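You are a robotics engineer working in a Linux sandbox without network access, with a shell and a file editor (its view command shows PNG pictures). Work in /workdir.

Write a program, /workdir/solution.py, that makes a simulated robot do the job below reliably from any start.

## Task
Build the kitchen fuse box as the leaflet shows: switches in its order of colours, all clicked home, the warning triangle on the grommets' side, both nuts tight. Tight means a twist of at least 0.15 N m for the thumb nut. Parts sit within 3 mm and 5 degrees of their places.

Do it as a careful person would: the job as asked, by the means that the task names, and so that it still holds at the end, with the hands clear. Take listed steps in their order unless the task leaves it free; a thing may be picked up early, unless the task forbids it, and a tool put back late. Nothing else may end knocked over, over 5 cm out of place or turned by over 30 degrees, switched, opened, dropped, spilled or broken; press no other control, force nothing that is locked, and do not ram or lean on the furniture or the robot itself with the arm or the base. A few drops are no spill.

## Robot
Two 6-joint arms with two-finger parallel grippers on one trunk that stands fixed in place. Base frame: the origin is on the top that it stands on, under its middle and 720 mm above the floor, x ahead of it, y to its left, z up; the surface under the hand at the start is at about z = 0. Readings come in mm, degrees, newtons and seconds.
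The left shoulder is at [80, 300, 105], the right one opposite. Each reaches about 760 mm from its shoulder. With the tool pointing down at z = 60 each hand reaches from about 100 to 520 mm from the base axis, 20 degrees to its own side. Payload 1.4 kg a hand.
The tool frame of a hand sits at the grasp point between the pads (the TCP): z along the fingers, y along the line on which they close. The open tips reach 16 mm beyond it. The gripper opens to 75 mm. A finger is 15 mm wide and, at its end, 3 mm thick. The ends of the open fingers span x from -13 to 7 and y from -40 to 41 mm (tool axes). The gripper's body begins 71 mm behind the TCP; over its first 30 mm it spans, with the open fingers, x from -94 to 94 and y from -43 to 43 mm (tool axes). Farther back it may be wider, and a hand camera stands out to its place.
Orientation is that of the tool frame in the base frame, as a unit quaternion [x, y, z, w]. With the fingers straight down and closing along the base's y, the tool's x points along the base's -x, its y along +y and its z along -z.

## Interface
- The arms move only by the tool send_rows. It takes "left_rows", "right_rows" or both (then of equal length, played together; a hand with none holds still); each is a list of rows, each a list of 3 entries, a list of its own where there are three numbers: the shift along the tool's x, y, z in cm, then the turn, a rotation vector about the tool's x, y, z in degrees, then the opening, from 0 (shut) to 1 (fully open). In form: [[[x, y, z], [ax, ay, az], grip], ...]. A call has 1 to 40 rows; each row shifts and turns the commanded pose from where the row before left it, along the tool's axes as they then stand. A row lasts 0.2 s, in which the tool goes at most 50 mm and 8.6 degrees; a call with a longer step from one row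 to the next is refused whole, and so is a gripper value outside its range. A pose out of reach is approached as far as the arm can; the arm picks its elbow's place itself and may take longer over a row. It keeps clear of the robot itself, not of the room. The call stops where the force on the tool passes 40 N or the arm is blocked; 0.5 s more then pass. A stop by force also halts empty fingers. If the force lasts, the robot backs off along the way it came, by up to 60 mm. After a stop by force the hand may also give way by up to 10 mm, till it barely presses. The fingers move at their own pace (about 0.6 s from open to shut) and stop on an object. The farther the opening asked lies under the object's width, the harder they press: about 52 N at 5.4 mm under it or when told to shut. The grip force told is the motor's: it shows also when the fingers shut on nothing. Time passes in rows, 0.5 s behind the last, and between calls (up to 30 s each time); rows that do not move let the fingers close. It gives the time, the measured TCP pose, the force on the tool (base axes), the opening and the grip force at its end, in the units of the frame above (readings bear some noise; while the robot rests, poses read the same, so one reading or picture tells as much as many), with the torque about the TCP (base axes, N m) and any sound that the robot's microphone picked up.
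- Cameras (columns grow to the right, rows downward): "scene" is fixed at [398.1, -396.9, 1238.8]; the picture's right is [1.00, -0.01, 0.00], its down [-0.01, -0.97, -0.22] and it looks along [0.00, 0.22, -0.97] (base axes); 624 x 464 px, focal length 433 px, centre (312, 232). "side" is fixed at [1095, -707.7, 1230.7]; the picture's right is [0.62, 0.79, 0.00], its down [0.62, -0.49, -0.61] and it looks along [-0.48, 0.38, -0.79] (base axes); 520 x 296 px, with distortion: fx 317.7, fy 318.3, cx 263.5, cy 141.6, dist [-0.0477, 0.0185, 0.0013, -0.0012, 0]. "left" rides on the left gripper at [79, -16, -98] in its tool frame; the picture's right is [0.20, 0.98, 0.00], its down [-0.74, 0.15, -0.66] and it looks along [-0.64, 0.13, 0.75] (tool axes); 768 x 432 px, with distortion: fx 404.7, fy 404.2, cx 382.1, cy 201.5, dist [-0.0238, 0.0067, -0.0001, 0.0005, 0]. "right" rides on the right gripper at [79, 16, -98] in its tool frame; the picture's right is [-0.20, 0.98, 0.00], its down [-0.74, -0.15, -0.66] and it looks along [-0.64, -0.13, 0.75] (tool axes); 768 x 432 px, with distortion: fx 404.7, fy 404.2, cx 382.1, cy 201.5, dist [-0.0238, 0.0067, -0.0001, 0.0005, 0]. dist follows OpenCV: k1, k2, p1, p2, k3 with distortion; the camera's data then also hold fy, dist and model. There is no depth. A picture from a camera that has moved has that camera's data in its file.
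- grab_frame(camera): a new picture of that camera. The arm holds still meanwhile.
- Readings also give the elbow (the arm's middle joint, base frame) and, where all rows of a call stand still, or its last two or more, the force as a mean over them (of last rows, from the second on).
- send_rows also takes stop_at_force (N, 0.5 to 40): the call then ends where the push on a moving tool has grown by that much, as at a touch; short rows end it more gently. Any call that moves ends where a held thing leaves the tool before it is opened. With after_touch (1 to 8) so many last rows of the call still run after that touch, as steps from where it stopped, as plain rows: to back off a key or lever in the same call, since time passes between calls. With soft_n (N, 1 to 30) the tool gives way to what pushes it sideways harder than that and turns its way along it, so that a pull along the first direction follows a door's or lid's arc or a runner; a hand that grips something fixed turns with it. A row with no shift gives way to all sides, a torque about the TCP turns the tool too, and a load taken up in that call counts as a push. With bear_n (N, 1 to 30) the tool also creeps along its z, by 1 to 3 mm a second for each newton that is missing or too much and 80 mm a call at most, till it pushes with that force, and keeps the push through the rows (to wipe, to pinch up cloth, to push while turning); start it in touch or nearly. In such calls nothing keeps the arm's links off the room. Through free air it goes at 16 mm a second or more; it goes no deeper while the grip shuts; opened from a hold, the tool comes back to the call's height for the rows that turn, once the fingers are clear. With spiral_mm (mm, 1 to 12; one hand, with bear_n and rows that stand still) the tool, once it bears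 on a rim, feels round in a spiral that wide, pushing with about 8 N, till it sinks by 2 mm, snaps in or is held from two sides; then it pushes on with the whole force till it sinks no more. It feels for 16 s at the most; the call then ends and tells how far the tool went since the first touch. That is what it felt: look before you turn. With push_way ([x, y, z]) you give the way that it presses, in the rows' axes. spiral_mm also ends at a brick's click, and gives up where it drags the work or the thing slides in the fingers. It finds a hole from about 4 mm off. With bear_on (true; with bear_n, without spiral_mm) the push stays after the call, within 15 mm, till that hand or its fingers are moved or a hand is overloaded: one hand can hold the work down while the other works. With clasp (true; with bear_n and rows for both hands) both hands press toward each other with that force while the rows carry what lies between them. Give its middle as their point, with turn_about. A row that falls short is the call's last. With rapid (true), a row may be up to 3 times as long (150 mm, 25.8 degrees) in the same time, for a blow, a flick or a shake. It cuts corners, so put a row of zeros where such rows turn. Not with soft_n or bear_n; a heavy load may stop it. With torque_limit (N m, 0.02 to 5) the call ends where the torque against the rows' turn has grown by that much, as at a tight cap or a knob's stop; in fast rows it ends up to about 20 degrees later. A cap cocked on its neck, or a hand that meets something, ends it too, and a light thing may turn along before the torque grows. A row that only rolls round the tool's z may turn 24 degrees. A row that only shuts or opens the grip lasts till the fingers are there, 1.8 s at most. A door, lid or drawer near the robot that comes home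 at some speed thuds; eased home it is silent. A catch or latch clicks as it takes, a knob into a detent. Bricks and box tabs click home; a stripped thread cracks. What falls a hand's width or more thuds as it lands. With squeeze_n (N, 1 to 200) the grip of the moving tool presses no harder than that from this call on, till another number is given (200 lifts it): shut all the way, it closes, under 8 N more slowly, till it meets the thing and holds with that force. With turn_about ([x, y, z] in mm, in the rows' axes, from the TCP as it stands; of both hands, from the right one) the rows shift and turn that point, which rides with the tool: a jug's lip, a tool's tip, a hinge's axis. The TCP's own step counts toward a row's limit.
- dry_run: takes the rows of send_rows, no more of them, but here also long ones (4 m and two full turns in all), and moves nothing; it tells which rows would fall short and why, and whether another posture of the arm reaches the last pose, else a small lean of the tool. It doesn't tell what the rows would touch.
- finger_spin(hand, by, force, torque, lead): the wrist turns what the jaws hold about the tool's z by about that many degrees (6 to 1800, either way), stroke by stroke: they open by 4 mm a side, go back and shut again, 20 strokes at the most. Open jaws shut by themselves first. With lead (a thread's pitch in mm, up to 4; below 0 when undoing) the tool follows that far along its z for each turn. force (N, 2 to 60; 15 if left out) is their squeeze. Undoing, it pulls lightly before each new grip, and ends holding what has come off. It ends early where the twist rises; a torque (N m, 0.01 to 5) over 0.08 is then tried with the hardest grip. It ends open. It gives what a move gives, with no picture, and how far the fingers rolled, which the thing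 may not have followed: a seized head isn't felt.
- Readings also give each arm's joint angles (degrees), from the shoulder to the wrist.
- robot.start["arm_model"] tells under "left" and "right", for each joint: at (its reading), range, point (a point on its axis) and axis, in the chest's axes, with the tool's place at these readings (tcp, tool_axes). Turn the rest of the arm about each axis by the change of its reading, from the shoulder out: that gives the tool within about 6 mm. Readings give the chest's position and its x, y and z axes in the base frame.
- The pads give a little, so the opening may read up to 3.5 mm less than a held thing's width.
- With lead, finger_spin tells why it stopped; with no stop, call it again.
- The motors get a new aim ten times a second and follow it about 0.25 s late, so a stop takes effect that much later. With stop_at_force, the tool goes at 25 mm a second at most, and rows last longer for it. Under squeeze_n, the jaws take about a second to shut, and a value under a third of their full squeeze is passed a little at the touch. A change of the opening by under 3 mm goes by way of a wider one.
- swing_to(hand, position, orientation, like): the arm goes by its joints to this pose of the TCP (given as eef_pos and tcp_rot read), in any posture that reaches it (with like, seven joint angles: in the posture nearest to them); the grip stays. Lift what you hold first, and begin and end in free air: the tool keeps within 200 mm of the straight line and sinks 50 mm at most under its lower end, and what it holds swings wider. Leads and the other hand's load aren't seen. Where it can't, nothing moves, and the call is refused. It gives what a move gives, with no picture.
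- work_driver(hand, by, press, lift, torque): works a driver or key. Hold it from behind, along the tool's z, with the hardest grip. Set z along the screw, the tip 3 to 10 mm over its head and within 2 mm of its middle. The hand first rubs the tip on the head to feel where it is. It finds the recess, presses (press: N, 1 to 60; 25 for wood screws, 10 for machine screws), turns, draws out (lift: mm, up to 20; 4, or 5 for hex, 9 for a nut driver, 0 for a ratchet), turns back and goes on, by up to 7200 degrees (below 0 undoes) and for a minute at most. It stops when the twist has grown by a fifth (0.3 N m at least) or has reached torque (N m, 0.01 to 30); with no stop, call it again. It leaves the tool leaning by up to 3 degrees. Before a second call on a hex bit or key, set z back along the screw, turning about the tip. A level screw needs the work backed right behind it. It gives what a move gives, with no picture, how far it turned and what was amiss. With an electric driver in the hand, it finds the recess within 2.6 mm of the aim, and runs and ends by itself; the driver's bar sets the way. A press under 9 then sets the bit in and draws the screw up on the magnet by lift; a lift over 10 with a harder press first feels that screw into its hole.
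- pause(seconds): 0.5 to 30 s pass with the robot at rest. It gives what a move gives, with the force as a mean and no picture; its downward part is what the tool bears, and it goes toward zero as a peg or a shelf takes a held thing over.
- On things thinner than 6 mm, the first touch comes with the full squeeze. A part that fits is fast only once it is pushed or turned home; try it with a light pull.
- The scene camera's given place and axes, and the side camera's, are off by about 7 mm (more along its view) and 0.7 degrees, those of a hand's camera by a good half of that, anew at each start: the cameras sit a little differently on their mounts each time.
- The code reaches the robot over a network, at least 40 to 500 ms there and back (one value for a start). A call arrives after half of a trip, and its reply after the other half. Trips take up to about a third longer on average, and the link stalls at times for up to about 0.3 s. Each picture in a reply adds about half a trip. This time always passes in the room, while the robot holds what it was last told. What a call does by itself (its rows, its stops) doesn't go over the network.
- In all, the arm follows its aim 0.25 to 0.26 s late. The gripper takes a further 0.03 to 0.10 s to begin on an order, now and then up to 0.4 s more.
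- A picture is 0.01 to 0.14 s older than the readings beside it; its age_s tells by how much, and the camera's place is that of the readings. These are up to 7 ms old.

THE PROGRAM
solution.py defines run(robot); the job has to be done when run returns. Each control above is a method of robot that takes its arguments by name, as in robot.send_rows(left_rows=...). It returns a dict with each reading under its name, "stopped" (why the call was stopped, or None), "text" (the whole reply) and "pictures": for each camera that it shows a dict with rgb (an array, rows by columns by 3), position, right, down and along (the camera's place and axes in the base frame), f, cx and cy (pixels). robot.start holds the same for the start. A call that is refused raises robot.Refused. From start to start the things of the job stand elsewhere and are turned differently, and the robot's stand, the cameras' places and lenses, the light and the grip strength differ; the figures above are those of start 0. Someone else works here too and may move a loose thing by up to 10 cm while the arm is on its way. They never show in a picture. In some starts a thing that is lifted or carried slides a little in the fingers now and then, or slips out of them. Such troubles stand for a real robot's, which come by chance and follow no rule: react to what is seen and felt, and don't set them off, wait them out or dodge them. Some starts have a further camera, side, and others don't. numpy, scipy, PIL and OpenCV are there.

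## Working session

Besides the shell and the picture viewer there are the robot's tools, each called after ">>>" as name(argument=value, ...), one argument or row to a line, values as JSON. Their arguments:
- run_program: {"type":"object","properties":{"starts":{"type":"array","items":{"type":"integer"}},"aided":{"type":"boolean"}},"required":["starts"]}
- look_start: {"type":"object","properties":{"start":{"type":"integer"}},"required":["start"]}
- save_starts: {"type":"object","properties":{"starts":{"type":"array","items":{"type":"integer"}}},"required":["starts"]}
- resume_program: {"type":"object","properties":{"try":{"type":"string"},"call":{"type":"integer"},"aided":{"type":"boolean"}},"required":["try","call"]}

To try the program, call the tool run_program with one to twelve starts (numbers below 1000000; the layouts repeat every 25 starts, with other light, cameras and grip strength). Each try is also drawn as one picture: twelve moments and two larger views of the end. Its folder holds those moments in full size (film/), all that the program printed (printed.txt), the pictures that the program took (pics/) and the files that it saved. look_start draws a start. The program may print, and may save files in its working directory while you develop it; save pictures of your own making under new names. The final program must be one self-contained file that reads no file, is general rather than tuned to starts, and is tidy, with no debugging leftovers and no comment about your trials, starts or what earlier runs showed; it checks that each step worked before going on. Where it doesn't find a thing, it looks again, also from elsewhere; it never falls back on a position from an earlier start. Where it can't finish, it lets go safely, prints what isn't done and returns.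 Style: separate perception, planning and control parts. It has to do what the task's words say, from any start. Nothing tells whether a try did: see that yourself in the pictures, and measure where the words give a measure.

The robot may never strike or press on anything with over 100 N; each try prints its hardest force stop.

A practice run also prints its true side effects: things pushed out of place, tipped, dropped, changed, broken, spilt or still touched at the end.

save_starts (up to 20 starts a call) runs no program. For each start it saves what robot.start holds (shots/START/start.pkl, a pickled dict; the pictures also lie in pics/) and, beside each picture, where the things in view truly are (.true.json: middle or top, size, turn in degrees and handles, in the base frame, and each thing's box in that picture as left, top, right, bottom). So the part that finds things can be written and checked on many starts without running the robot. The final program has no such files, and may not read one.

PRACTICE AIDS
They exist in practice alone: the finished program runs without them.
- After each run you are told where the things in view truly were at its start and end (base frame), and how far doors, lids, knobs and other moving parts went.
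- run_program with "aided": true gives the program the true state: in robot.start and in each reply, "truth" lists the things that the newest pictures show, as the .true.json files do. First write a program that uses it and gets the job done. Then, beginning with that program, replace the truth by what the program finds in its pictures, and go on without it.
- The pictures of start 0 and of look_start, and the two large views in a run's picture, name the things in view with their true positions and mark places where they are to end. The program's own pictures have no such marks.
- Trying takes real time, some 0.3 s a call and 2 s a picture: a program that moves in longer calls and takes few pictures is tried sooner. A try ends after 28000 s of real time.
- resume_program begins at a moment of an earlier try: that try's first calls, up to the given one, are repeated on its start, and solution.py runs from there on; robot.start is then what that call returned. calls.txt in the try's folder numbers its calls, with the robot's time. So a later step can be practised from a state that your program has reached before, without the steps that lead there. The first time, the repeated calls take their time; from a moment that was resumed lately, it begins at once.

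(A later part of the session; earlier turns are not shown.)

>>> run_program(
  starts=[0],
  aided=true,
)

```text
start 0: the program crashed; ended at 12 s after 6 calls; force stops 0; side effects: none; picture: runs/009_start0/film.png
truly, at the start (base frame, mm): busbar comb middle [97.0, 127.0, 5.0], turned -54.0 degrees; cable grommet middle [178.0, -248.0, 10.0], turned 167.0 degrees; cable grommet middle [187.0, -358.0, 10.0], turned -32.0 degrees; fuse box cover middle [623.0, -469.0, 34.0], turned -174.0 degrees; red main switch middle [589.0, 159.0, 41.0], turned 19.0 degrees; surge protector base middle [449.0, 232.0, 29.0], turned 143.0 degrees; black leakage switch middle [173.0, 314.0, 41.0], turned 157.0 degrees; purple hob breaker middle [355.0, 99.0, 41.0], turned -87.0 degrees; blue oven breaker middle [298.0, -12.0, 41.0], turned -87.0 degrees; yellow socket breaker middle [361.0, 213.0, 41.0], turned -119.0 degrees; orange fridge breaker middle [349.0, 48.0, 41.0], turned -86.0 degrees; green light breaker middle [397.0, 149.0, 41.0], turned -86.0 degrees; surge cartridge middle [237.0, 179.0, 12.0], turned 174.0 degrees; blue neutral bar middle [305.0, -387.0, 12.0], turned -61.0 degrees; green earth bar middle [526.0, 287.0, 12.0], turned -115.0 degrees; clear window middle [388.0, -568.0, 9.0], turned -18.0 degrees
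truly, at the end (base frame, mm): busbar comb middle [97.0, 127.0, 5.0], turned -54.0 degrees; cable grommet middle [178.0, -248.0, 10.0], turned 167.0 degrees; cable grommet middle [187.0, -358.0, 10.0], turned -32.0 degrees; fuse box cover middle [623.0, -469.0, 34.0], turned -174.0 degrees; red main switch middle [589.0, 159.0, 41.0], turned 19.0 degrees; surge protector base middle [449.0, 232.0, 29.0], turned 143.0 degrees; black leakage switch middle [173.0, 314.0, 41.0], turned 157.0 degrees; purple hob breaker middle [355.0, 99.0, 41.0], turned -87.0 degrees; blue oven breaker middle [298.0, -12.0, 41.0], turned -87.0 degrees; yellow socket breaker middle [361.0, 213.0, 41.0], turned -119.0 degrees; orange fridge breaker middle [349.0, 48.0, 41.0], turned -86.0 degrees; green light breaker middle [397.0, 149.0, 41.0], turned -86.0 degrees; surge cartridge middle [237.0, 179.0, 12.0], turned 174.0 degrees; blue neutral bar middle [305.0, -387.0, 12.0], turned -61.0 degrees; green earth bar middle [526.0, 287.0, 12.0], turned -115.0 degrees; clear window middle [388.0, -568.0, 9.0], turned -18.0 degrees
  fit box edges 0.77 of 94, colours 0.84 [-14.54  13.25 -14.11   0.39  -0.09  -2.5 ] 
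box [ 315.08 -197.36   -0.01] -87.21702490730415
  fit box edges 0.62 of 581, colours 0.97 [-4.45  6.12  6.3  -0.32 -0.91 -0.82] 
  fit box edges 0.60 of 601, colours 0.93 [ 3.56  0.02  2.35 -0.47 -0.52 -0.05] 
Traceback (most recent call last):
  File "solution.py", line 1167, in run
    x.calibrate(); a=x.arm
    ~~~~~~~~~~~^^
  File "solution.py", line 1128, in calibrate
    s.go(T); v=s.view(); s.fingers(v)
    ~~~~^^^
  File "solution.py", line 1105, in go
    q=s.hand.readings_for(T); assert s.hand.model.leeway(q)>2,(q,T)
                                     ^^^^^^^^^^^^^^^^^^^^^^^^
AssertionError: (array([ 16.82,  14.85,  80.52,  95.94,  80.76, -84.82]), array([[   0.09,   -0.97,   -0.22,  350.  ],
       [  -0.99,   -0.11,    0.12, -230.  ],
       [  -0.14,    0.21,   -0.97,  160.  ],
       [   0.  ,    0.  ,    0.  ,    1.  ]]))
```

```bash
cd /workdir && cat $(ls -d runs/* | tail -1)/printed.txt | cut -c1-200
```

```text
  fit box edges 0.77 of 94, colours 0.84 [-14.54  13.25 -14.11   0.39  -0.09  -2.5 ] 
box [ 315.08 -197.36   -0.01] -87.21702490730415
  fit box edges 0.62 of 581, colours 0.97 [-4.45  6.12  6.3  -0.32 -0.91 -0.82] 
  fit box edges 0.60 of 601, colours 0.93 [ 3.56  0.02  2.35 -0.47 -0.52 -0.05] 
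Traceback (most recent call last):
  File "solution.py", line 1167, in run
    x.calibrate(); a=x.arm
    ~~~~~~~~~~~^^
  File "solution.py", line 1128, in calibrate
    s.go(T); v=s.view(); s.fingers(v)
    ~~~~^^^
  File "solution.py", line 1105, in go
    q=s.hand.readings_for(T); assert s.hand.model.leeway(q)>2,(q,T)
                                     ^^^^^^^^^^^^^^^^^^^^^^^^
AssertionError: (array([ 16.82,  14.85,  80.52,  95.94,  80.76, -84.82]), array([[   0.09,   -0.97,   -0.22,  350.  ],
       [  -0.99,   -0.11,    0.12, -230.  ],
       [  -0.14,    0.21,   -0.97,  160.  ],
       [   0.  ,    0.  ,    0.  ,    1.  ]]))
```

```bash
cd /workdir; ls; ls src dev runs; wc -l src/*.py dev/*.py
```

```text
dev
pics
runs
shots
solution.py
src
start0
view
dev:
D.json
base.py
boxes.pkl
build.sh
cal7.pkl
cam.py
core.py
crop.py
dims.py
env.py
fit1.pkl
fitkin.py
init.pkl
kin.py
lib.py
mont.py
pmodels.py
rec.py
sfm.py
sfm2.out
sfm2.py
show.py
t1.py
t10.py
t2.py
t3.py
t4.py
t5.py
t6.py
t7.py
t8.py
t9.py
x1.py
x_h.py
x_rec.py

runs:
003_start0
004_start0
005_start0
006_start0
007_start0
008_start0
009_start0

src:
00_head.py
10_geometry.py
15_kinematics.py
20_models.py
30_views.py
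35_fitting.py
50_arm.py
    12 src/00_head.py
   183 src/10_geometry.py
    86 src/15_kinematics.py
   151 src/20_models.py
   258 src/30_views.py
   236 src/35_fitting.py
   149 src/50_arm.py
    29 dev/base.py
    21 dev/cam.py
    22 dev/core.py
    52 dev/crop.py
    63 dev/dims.py
     8 dev/env.py
    40 dev/fitkin.py
    27 dev/kin.py
    56 dev/lib.py
     8 dev/mont.py
    91 dev/pmodels.py
     8 dev/rec.py
   129 dev/sfm.py
     7 dev/sfm2.py
    12 dev/show.py
    15 dev/t1.py
    15 dev/t10.py
    30 dev/t2.py
    27 dev/t3.py
    20 dev/t4.py
    22 dev/t5.py
    11 dev/t6.py
    29 dev/t7.py
    10 dev/t8.py
    24 dev/t9.py
    25 dev/x1.py
    69 dev/x_h.py
    19 dev/x_rec.py
  1964 total
```

```bash
cd /workdir; cat src/00_head.py src/10_geometry.py src/15_kinematics.py src/20_models.py
```

```text
"""Builds the kitchen fuse box of the leaflet with a two-armed robot.

Lengths are in mm and angles in degrees unless told otherwise. Poses are 4 x 4 matrices, twists are
(shift in mm, rotation vector in radians).
"""
import functools
import itertools

import cv2
import numpy as np
from scipy.spatial.transform import Rotation


# ======================================================================================================
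# Geometry
# ======================================================================================================


def turn(axis, degrees):
    """Pose that turns about an axis through the origin; the axis is 'x', 'y', 'z' or a vector."""
    direction = np.eye(3)['xyz'.index(axis)] if isinstance(axis, str) else unit(axis)
    return from_twist(np.r_[0, 0, 0, direction * np.radians(degrees)])


def shift(x=0.0, y=0.0, z=0.0):
    pose = np.eye(4)
    pose[:3, 3] = x, y, z
    return pose


def planar(x, y, yaw, z=0.0):
    return shift(x, y, z) @ turn('z', yaw)


def yaw_of(pose):
    return float(np.degrees(np.arctan2(pose[1, 0], pose[0, 0])))


def unit(vector):
    vector = np.asarray(vector, float)
    return vector / np.maximum(np.linalg.norm(vector, axis=-1, keepdims=True), 1e-12)


def inverse(pose):
    result = np.eye(4)
    result[:3, :3] = pose[:3, :3].T
    result[:3, 3] = -pose[:3, :3].T @ pose[:3, 3]
    return result


def apply(pose, points):
    return np.asarray(points, float) @ pose[:3, :3].T + pose[:3, 3]


def from_twist(twist):
    pose = np.eye(4)
    pose[:3, :3] = cv2.Rodrigues(np.array(twist[3:], float))[0]
    pose[:3, 3] = twist[:3]
    return pose


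def to_twist(pose):
    return np.r_[pose[:3, 3], Rotation.from_matrix(pose[:3, :3]).as_rotvec()]


def gap(a, b):
    """Distance and angle between two poses."""
    cosine = (np.trace(a[:3, :3].T @ b[:3, :3]) - 1) / 2
    return float(np.linalg.norm(a[:3, 3] - b[:3, 3])), float(np.degrees(np.arccos(np.clip(cosine, -1, 1))))


def adjoint(pose):
    """Matrix that takes a twist in the pose's own frame to the frame that the pose is given in."""
    result = np.zeros((6, 6))
    result[:3, :3] = result[3:, 3:] = pose[:3, :3]
    result[:3, 3:] = np.cross(pose[:3, 3], pose[:3, :3].T).T
    return result


def frame(axes, origin):
    """Pose from three nearly orthogonal axes, given as rows."""
    u, _, v = np.linalg.svd(np.array(axes, float).T)
    pose = shift(*origin)
    pose[:3, :3] = u @ v
    return pose


class Solid:
    """Convex body between two polygons with equally many corners."""

    def __init__(self, low, high, colour, smooth=False, sharp=True):
        count = len(low)
        self.corners = np.vstack([low, high]).astype(float)
        self.colour = np.array(colour, float)
        ring = np.arange(count)
        after = (ring + 1) % count
        faces = [ring, ring + count] + [np.array([i, j, j + count, i + count]) for i, j in zip(ring, after)]
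        middle = self.corners.mean(0)
        normals = []
        for face in faces:
            points = self.corners[face] - middle
            normal = unit(np.cross(points, np.roll(points, -1, 0)).sum(0))
            normals.append(normal * np.sign(normal @ points.mean(0)))
        self.normals = np.array(normals)
        self.offsets = (self.corners @ self.normals.T).max(0)
        self.faces = faces
        self.decal = np.linalg.norm(self.corners[:count] - self.corners[count:], axis=1).max() < 0.2
        # An edge is (corner, corner, face, face, shows only as an outline).
        self.edges = [(i + count, j + count, 1, i + 2, False) for i, j in zip(ring, after)] if sharp else []
        if sharp and not self.decal:
            self.edges += [(i, j, 0, i + 2, False) for i, j in zip(ring, after)]
            self.edges += [(j, j + count, i + 2, j + 2, smooth) for i, j in zip(ring, after)]


def prism(axis, outline, start, end, colour, **style):
    """Outline, given in the other two axes, drawn out along an axis."""
    index = 'xyz'.index(axis)
    outline = np.array(outline, float)
    return Solid(np.insert(outline, index, start, 1), np.insert(outline, index, end, 1), colour, **style)


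def rectangle(us, vs):
    return [(us[0], vs[0]), (us[1], vs[0]), (us[1], vs[1]), (us[0], vs[1])]


def block(xs, ys, zs, colour, **style):
    return prism('z', rectangle(xs, ys), *zs, colour, **style)


def cylinder(centre, radius, span, colour, axis='z', sides=12):
    angles = (np.arange(sides) + 0.5) * 2 * np.pi / sides
    radius = radius * 2 / (1 + np.cos(np.pi / sides))
    return prism(axis, centre + radius * np.c_[np.cos(angles), np.sin(angles)], *span, colour, smooth=True)


def both(half):
    return -half, half


class Shape:
    """A set of solids, with sample points along its edges and on its faces."""

    def __init__(self, solids, pitch=3.0):
        self.solids = solids
        self.pitch = pitch
        self.normals = np.vstack([s.normals for s in solids])
        self.offsets = np.concatenate([s.offsets for s in solids])
        sizes = [len(s.normals) for s in solids]
        self.starts = np.r_[0, np.cumsum(sizes)[:-1]]
        self.colours = np.repeat([s.colour for s in solids], sizes, 0)
        self.corners = np.vstack([s.corners for s in solids])
        self.low, self.high = self.corners.min(0), self.corners.max(0)
        self.middle = (self.low + self.high) / 2
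        self.radius = float(np.linalg.norm(self.high - self.middle))
        self.bounds = np.array([[s.corners.min(0), s.corners.max(0)] for s in solids])

    def edges(self):
        """Points on the edges, with direction, the normals of both faces and the outline flag."""
        rows = []
        for solid in self.solids:
            for i, j, f, g, smooth in solid.edges:
                a, b = solid.corners[i], solid.corners[j]
                count = max(1, round(np.linalg.norm(b - a) / self.pitch))
                rows += [np.r_[a + (b - a) * (k + 0.5) / count, unit(b - a), solid.normals[f], solid.normals[g], smooth]
                         for k in range(count)]
        rows = np.array(rows).reshape(-1, 13)
        rows = rows[self.distance(rows[:, :3]) > -0.12]
        return rows[:, :3], rows[:, 3:6], rows[:, 6:9], rows[:, 9:12], rows[:, 12] > 0

    def distance(self, points):
        """Signed distance of points from the shape; a little too small near edges."""
        beyond = points @ self.normals.T - self.offsets
        return np.maximum.reduceat(beyond, self.starts, 1).min(1)

    def cast(self, origin, rays):
        """For each ray the distance to the first hit (inf for none) and the face that is hit."""
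        depth = np.full(len(rays), np.inf)
        face = np.zeros(len(rays), int)
        centres = self.bounds.mean(1) - origin
        radii = np.linalg.norm(self.bounds[:, 1] - self.bounds[:, 0], axis=1) / 2
        near = (centres ** 2).sum(1) - (rays @ centres.T) ** 2 < radii ** 2
        for solid, start, passing in zip(self.solids, self.starts, near.T):
            which = np.flatnonzero(passing)
            if not len(which):
                continue
            slope = rays[which] @ solid.normals.T
            slope[slope == 0] = 1e-12
            reach = (solid.offsets - solid.normals @ origin) / slope
            entries = np.where(slope < 0, reach, -np.inf)
            entry = entries.max(1)
            hit = (entry < np.where(slope > 0, reach, np.inf).min(1)) & (entry > 0) & (entry < depth[which])
            depth[which[hit]] = entry[hit]
            face[which[hit]] = start + entries[hit].argmax(1)
        return depth, face


class Kinematics:
    """One arm's geometry: a turret, three parallel joints and two wrist joints whose axes meet."""

    USED = [0, 1, 3, 4, 5, 6]

    def __init__(self, start, side):
        model = start['arm_model'][side]
        chest = frame(start['chest axes'], start['chest position'])
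        self.home = np.array(model['at'], float)[self.USED]
        self.limits = np.array(model['range'], float)[self.USED]
        self.points = apply(chest, np.array(model['point'])[self.USED])
        self.axes = unit(np.array(model['axis'])[self.USED] @ chest[:3, :3].T)
        self.tool = chest @ frame(model['tool_axes'], model['tcp'])
        self.base = self.points[0] * [1, 1, 0]
        along = np.linalg.lstsq(np.c_[self.axes[4], -self.axes[5]], self.points[5] - self.points[4], rcond=None)[0]
        self.wrist = self.points[4] + along[0] * self.axes[4]
        self.radial = np.cross(self.axes[1], self.axes[0])

    def chain(self, joints):
        """Tool poses, points on the joint axes and the axes, for an array of postures."""
        angles = np.radians(np.asarray(joints, float) - self.home)
        rotation, offset = np.broadcast_to(np.eye(3), angles.shape[:-1] + (3, 3)), np.zeros(angles.shape[:-1] + (3,))
        points, axes = [], []
        for index, (point, axis) in enumerate(zip(self.points, self.axes)):
            points.append(rotation @ point + offset)
            axes.append(rotation @ axis)
            cross = np.cross(np.eye(3), axis)
            angle = angles[..., index, None, None]
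            rotation = rotation @ (np.eye(3) + np.sin(angle) * cross + (1 - np.cos(angle)) * (cross @ cross))
            offset = points[-1] - rotation @ point
        motion = np.zeros(angles.shape[:-1] + (4, 4))
        motion[..., :3, :3], motion[..., :3, 3], motion[..., 3, 3] = rotation, offset, 1
        return motion @ self.tool, np.stack(points, -2), np.stack(axes, -2)

    def forward(self, joints):
        return self.chain(joints)[0]

    def jacobian(self, joints):
        """Twist of the tool in its own frame for each degree of each joint."""
        tool, points, axes = self.chain(joints)
        rotation = tool[:3, :3].T
        return np.radians(np.vstack([rotation @ np.cross(axes, tool[:3, 3] - points).T, rotation @ axes.T]))

    def solve(self, poses):
        """Postures for an array of tool poses, with the elbow up; NaN where there is none."""
        def angle(axis, a, b):
            return np.arctan2((np.cross(a, b) * axis).sum(-1), (a * b).sum(-1) - (a * axis).sum(-1) * (b * axis).sum(-1))

        def rotated(axis, by, vector):
            by = by[..., None]
            parallel = (vector * axis).sum(-1, keepdims=True) * axis
            return parallel + (vector - parallel) * np.cos(by) + np.cross(axis, vector) * np.sin(by)

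        def flat(vector):
            return vector @ self.radial + 1j * (vector @ up)

        up, pitch, yaw, roll = self.axes[[0, 1, 4, 5]]
        motion = np.asarray(poses) @ inverse(self.tool)
        wrist = motion[..., :3, :3] @ self.wrist + motion[..., :3, 3] - self.base
        first = angle(up, self.wrist - self.base, wrist)
        wrist, new_roll, rolled = (rotated(up, -first, v) for v in (wrist, motion[..., :3, :3] @ roll, motion[..., :3, :3] @ yaw))
        new_yaw = unit(np.cross(new_roll, pitch)) * np.sign(np.cross(roll, pitch) @ yaw)
        bend = angle(pitch, yaw, new_yaw)
        fifth = angle(new_yaw, rotated(pitch, bend, roll), new_roll)
        sixth = angle(new_roll, new_yaw, rolled)
        upper, fore = flat(self.points[2] - self.points[1]), flat(self.points[3] - self.points[2])
        goal = flat(wrist + self.base - self.points[1]) + flat(self.points[3] - self.wrist) * np.exp(-1j * bend)
        cosine = (abs(goal) ** 2 - abs(upper) ** 2 - abs(fore) ** 2) / (2 * abs(upper * fore))
        third = np.arccos(np.where(np.abs(cosine) < 1, cosine, np.nan)) + np.angle(fore / upper)
        second = np.angle(upper + fore * np.exp(-1j * np.nan_to_num(third))) - np.angle(goal)
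        steps = np.stack([first, second, third, bend - second - third, fifth, sixth], -1)
        return (self.home + np.degrees(steps) + 180) % 360 - 180

    def leeway(self, joints):
        """Degrees left to the nearest joint limit; negative where there is no posture."""
        return np.nan_to_num(np.minimum(joints - self.limits[:, 0], self.limits[:, 1] - joints).min(-1), nan=-90)

    def weight(self, joints):
        """Rough torque of the arm's own weight on each joint, in N m."""
        tool, points, axes = self.chain(joints)
        masses = np.array([1.0, 0.9, 0.4, 0.4, 0.8])
        centres = np.array([points[1:3].mean(0), points[2:4].mean(0), points[4], points[5], apply(tool, [-44, 0, -100])])
        torques = np.einsum('mjk,jk->mj', np.cross(centres[:, None] - points, [0, 0, -9.81e-3]), axes)
        return masses @ np.tril(torques, 1)

# ======================================================================================================
# Models of the parts and of the hand
#
# A part's origin is the middle of its underside. In the box's frame x runs along the rail, from the
# main switch to the last breaker, and y points from the grommets to the bars.
# ======================================================================================================

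WOOD = (190, 155, 120)
DARK_WOOD = (135, 108, 84)
WHITE = (250, 240, 236)
GREY = (190, 186, 191)
STEEL = (105, 102, 104)
SLATE = (88, 86, 94)
BLACK = (48, 46, 47)
PITCH_BLACK = (12, 11, 11)
GLASS = (143, 127, 110)
BRASS = (160, 118, 50)
COPPER = (135, 66, 33)
TEAL = (55, 155, 162)
RED = (215, 48, 42)
ORANGE = (262, 132, 50)
YELLOW = (262, 200, 55)
GREEN = (85, 165, 88)
DEEP_GREEN = (45, 105, 45)
BLUE = (60, 103, 205)
DEEP_BLUE = (28, 60, 145)
PURPLE = (126, 73, 180)

FLOOR = 15.0
WALL_TOP = 36.0
POCKETS = ((-25.0, 64.0), (55.0, 64.0))
NOTCHES = ((-55.0, -83.5), (0.0, -83.5))
STUDS = ((-85.0, 64.0), (85.0, -64.0))
STUD_TOP = 99.0
SHOULDER = 48.0
NOSE_TOP = 72.5
SOCKET_Y = -35.1
COVER_TOP = 51.0
COLLAR_TOP = 67.5
NUT_HEIGHT = 15.0


def decal(xs, ys, height, colour):
    return block(xs, ys, (height, height + 0.1), colour)


def base_shape():
    span = (FLOOR, WALL_TOP)
    solids = [block(both(113), both(94.5), (0, 12), DARK_WOOD), block(both(105), both(85), (12, FLOOR), GREY),
              block(both(105), (82, 85), span, GREY), block(both(90.5), both(11.8), (FLOOR, FLOOR + 1), STEEL)]
    cuts = [-105] + [x + side for x, _ in NOTCHES for side in both(12.6)] + [105]
    solids += [block(cuts[i:i + 2], (-85, -82), span, GREY) for i in (0, 2, 4)]
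    for side in (-1, 1):
        stop = [(side * x, z) for x, z in ((90.5, FLOOR), (98.3, FLOOR), (98.3, 45), (92.2, 45), (90.5, 40))]
        solids += [block((side * 102, side * 105), both(85), span, GREY), prism('y', stop, *both(21), BLACK),
                   block(both(90.5), (side * 11.8, side * 18), (FLOOR, 22.2), STEEL)]
    for centre in STUDS:
        solids += [cylinder(centre, 6.1, (FLOOR, 85), GREY), cylinder(centre, 2.6, (85, STUD_TOP), BRASS, sides=8)]
    for (x, y), colour in zip(POCKETS, (DEEP_BLUE, DEEP_GREEN)):
        solids.append(decal((x - 30.7, x + 30.7), (y - 7.8, y + 7.8), FLOOR, colour))
        for side in (-1, 1):
            solids += [block((x - 32.7, x + 32.7), (y + side * 7.8, y + side * 9.8), (FLOOR, 21), GREY),
                       block((x + side * 30.7, x + side * 32.7), (y - 7.8, y + 7.8), (FLOOR, 21), GREY)]
    return Shape(solids, 4)


def module_body(poles):
    xs = both(9 * poles - 0.3)
    solids = [block(xs, both(41), (6, SHOULDER), WHITE), block(xs, (-41, -18), (0, 6), WHITE), block(xs, (18, 41), (0, 6), WHITE)]
    for x in 18 * (np.arange(poles) - (poles - 1) / 2):
        solids += [cylinder((x, y), 3.6, (SHOULDER, SHOULDER + 0.1), SLATE, sides=8) for y in (-27.6, 32.1)]
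        solids.append(decal((x - 4.5, x + 4.5), (SOCKET_Y - 2.6, SOCKET_Y + 2.6), SHOULDER, STEEL))
    return solids


def switch_shape(colour, poles=1):
    half = 9 * poles - 0.3
    return Shape(module_body(poles) + [
        block(both(half), both(22.5), (SHOULDER, NOSE_TOP), WHITE),
        decal(both(half - 0.5), (15.5, 21.4), NOSE_TOP, colour),
        decal(both(half - 1.8), (-18.7, -1), NOSE_TOP, BLACK),
        block(both(half - 1.8), (-17, -8.5), (NOSE_TOP, 79.5), colour)])


def surge_base_shape():
    solids = module_body(1)
    for side in (-1, 1):
        clip = [(side * y, z) for y, z in ((19.5, SHOULDER), (22.7, SHOULDER), (22.7, 57), (21, 57), (19.5, 53.5))]
        solids += [prism('x', clip, *both(8.7), WHITE), decal(both(3), (side * 9, side * 11), SHOULDER, COPPER)]
    return Shape(solids)


def cartridge_shape():
    return Shape([block(both(8.5), both(19), (0, 24), TEAL), decal(both(4.1), both(5.1), 24, WHITE)], 2)


def bar_shape(colour):
    screws = [cylinder((9 * (i - 2.5), 0), 2.8, (22.2, 22.3), GREY, sides=8) for i in range(6)]
    return Shape([block(both(30), both(7), (0, 16), colour), block(both(27), both(3.9), (16, 22.2), BRASS)] + screws, 2)


def grommet_shape():
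    cheeks = [block(both(15.9), (side * 2.05, side * 6.45), (0, 20.3), BLACK) for side in (-1, 1)]
    return Shape(cheeks + [block(both(11.8), both(2.05), (0, 20.3), BLACK)], 2)


def comb_shape():
    tooth = np.array([(-3, 8.8), (3, 8.8), (3, 1.8), (1.1, 0), (-1.1, 0), (-3, 1.8)])
    teeth = [prism('y', tooth + (18 * (i - 2.5), 0), *both(0.7), COPPER) for i in range(6)]
    return Shape([block(both(52.7), both(4.6), (8.8, 13.5), SLATE), block(both(9.8), both(4.8), (13.5, 25.6), SLATE)] + teeth, 2)


def cover_shape():
    top, inner = (COVER_TOP - 2, COVER_TOP), (90.2, 23.8)
    solids = [prism('z', [(-58, -78), (-25.5, -78), (-41.8, -49)], COVER_TOP, COVER_TOP + 0.1, YELLOW)]
    solids += [cylinder(centre, 4, (COVER_TOP, COVER_TOP + 0.1), STEEL) for centre in STUDS]
    for side in (-1, 1):
        solids += [block(both(104.8), (side * inner[1], side * 85), top, WHITE),
                   block((side * inner[0], side * 104.8), both(inner[1]), top, WHITE),
                   block(both(104.8), (side * 82.5, side * 85), (0, top[0]), WHITE),
                   block((side * 102.3, side * 104.8), both(85), (0, top[0]), WHITE),
                   block(both(93.6), (side * inner[1], side * 27.2), (COVER_TOP, COLLAR_TOP), WHITE),
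                   block((side * inner[0], side * 93.6), both(inner[1]), (COVER_TOP, COLLAR_TOP), WHITE)]
    return Shape(solids, 4)


def nut_shape():
    return Shape([cylinder((0, 0), 12.1, (0, NUT_HEIGHT), BLACK, sides=20),
                  cylinder((0, 0), 3.1, (NUT_HEIGHT, NUT_HEIGHT + 0.1), PITCH_BLACK)], 2)


def window_shape():
    return Shape([block(both(94.6), both(27.1), (4.5, 6.7), GLASS), block(both(19.2), both(5.1), (6.7, 17.5), GREY)])


def holder_shape():
    return Shape([block(both(59), both(14), (0, 12), WOOD), decal(both(52), both(2), 12, PITCH_BLACK)])


@functools.lru_cache(maxsize=200)
def hand_shape(opening):
    """Fingers and gripper body in the tool's frame, the pads this far apart."""
    # A finger's section: z, its back edge's x, and its inner and outer face's distance from the pad.
    sections = [(16, -5.7, -0.2, 2.1), (6, -15, -0.2, 4.2), (-6.5, -25.9, 0.3, 5.7), (-47.7, -63.5, 3.1, 22.7), (-66, -82, 3, 26)]
    solids = [block((-94, 8), both(opening / 2 + 36), (-100, -63), BLACK, sharp=False)]
    for side in (-1, 1):
        rings = [[(x, side * (opening / 2 + y), z) for x, y in rectangle((back, 5.5), (inner, outer))]
                 for z, back, inner, outer in sections]
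        solids += [Solid(a, b, BLACK, sharp=a[0][2] > -40) for a, b in zip(rings, rings[1:])]
    return Shape(solids)
```

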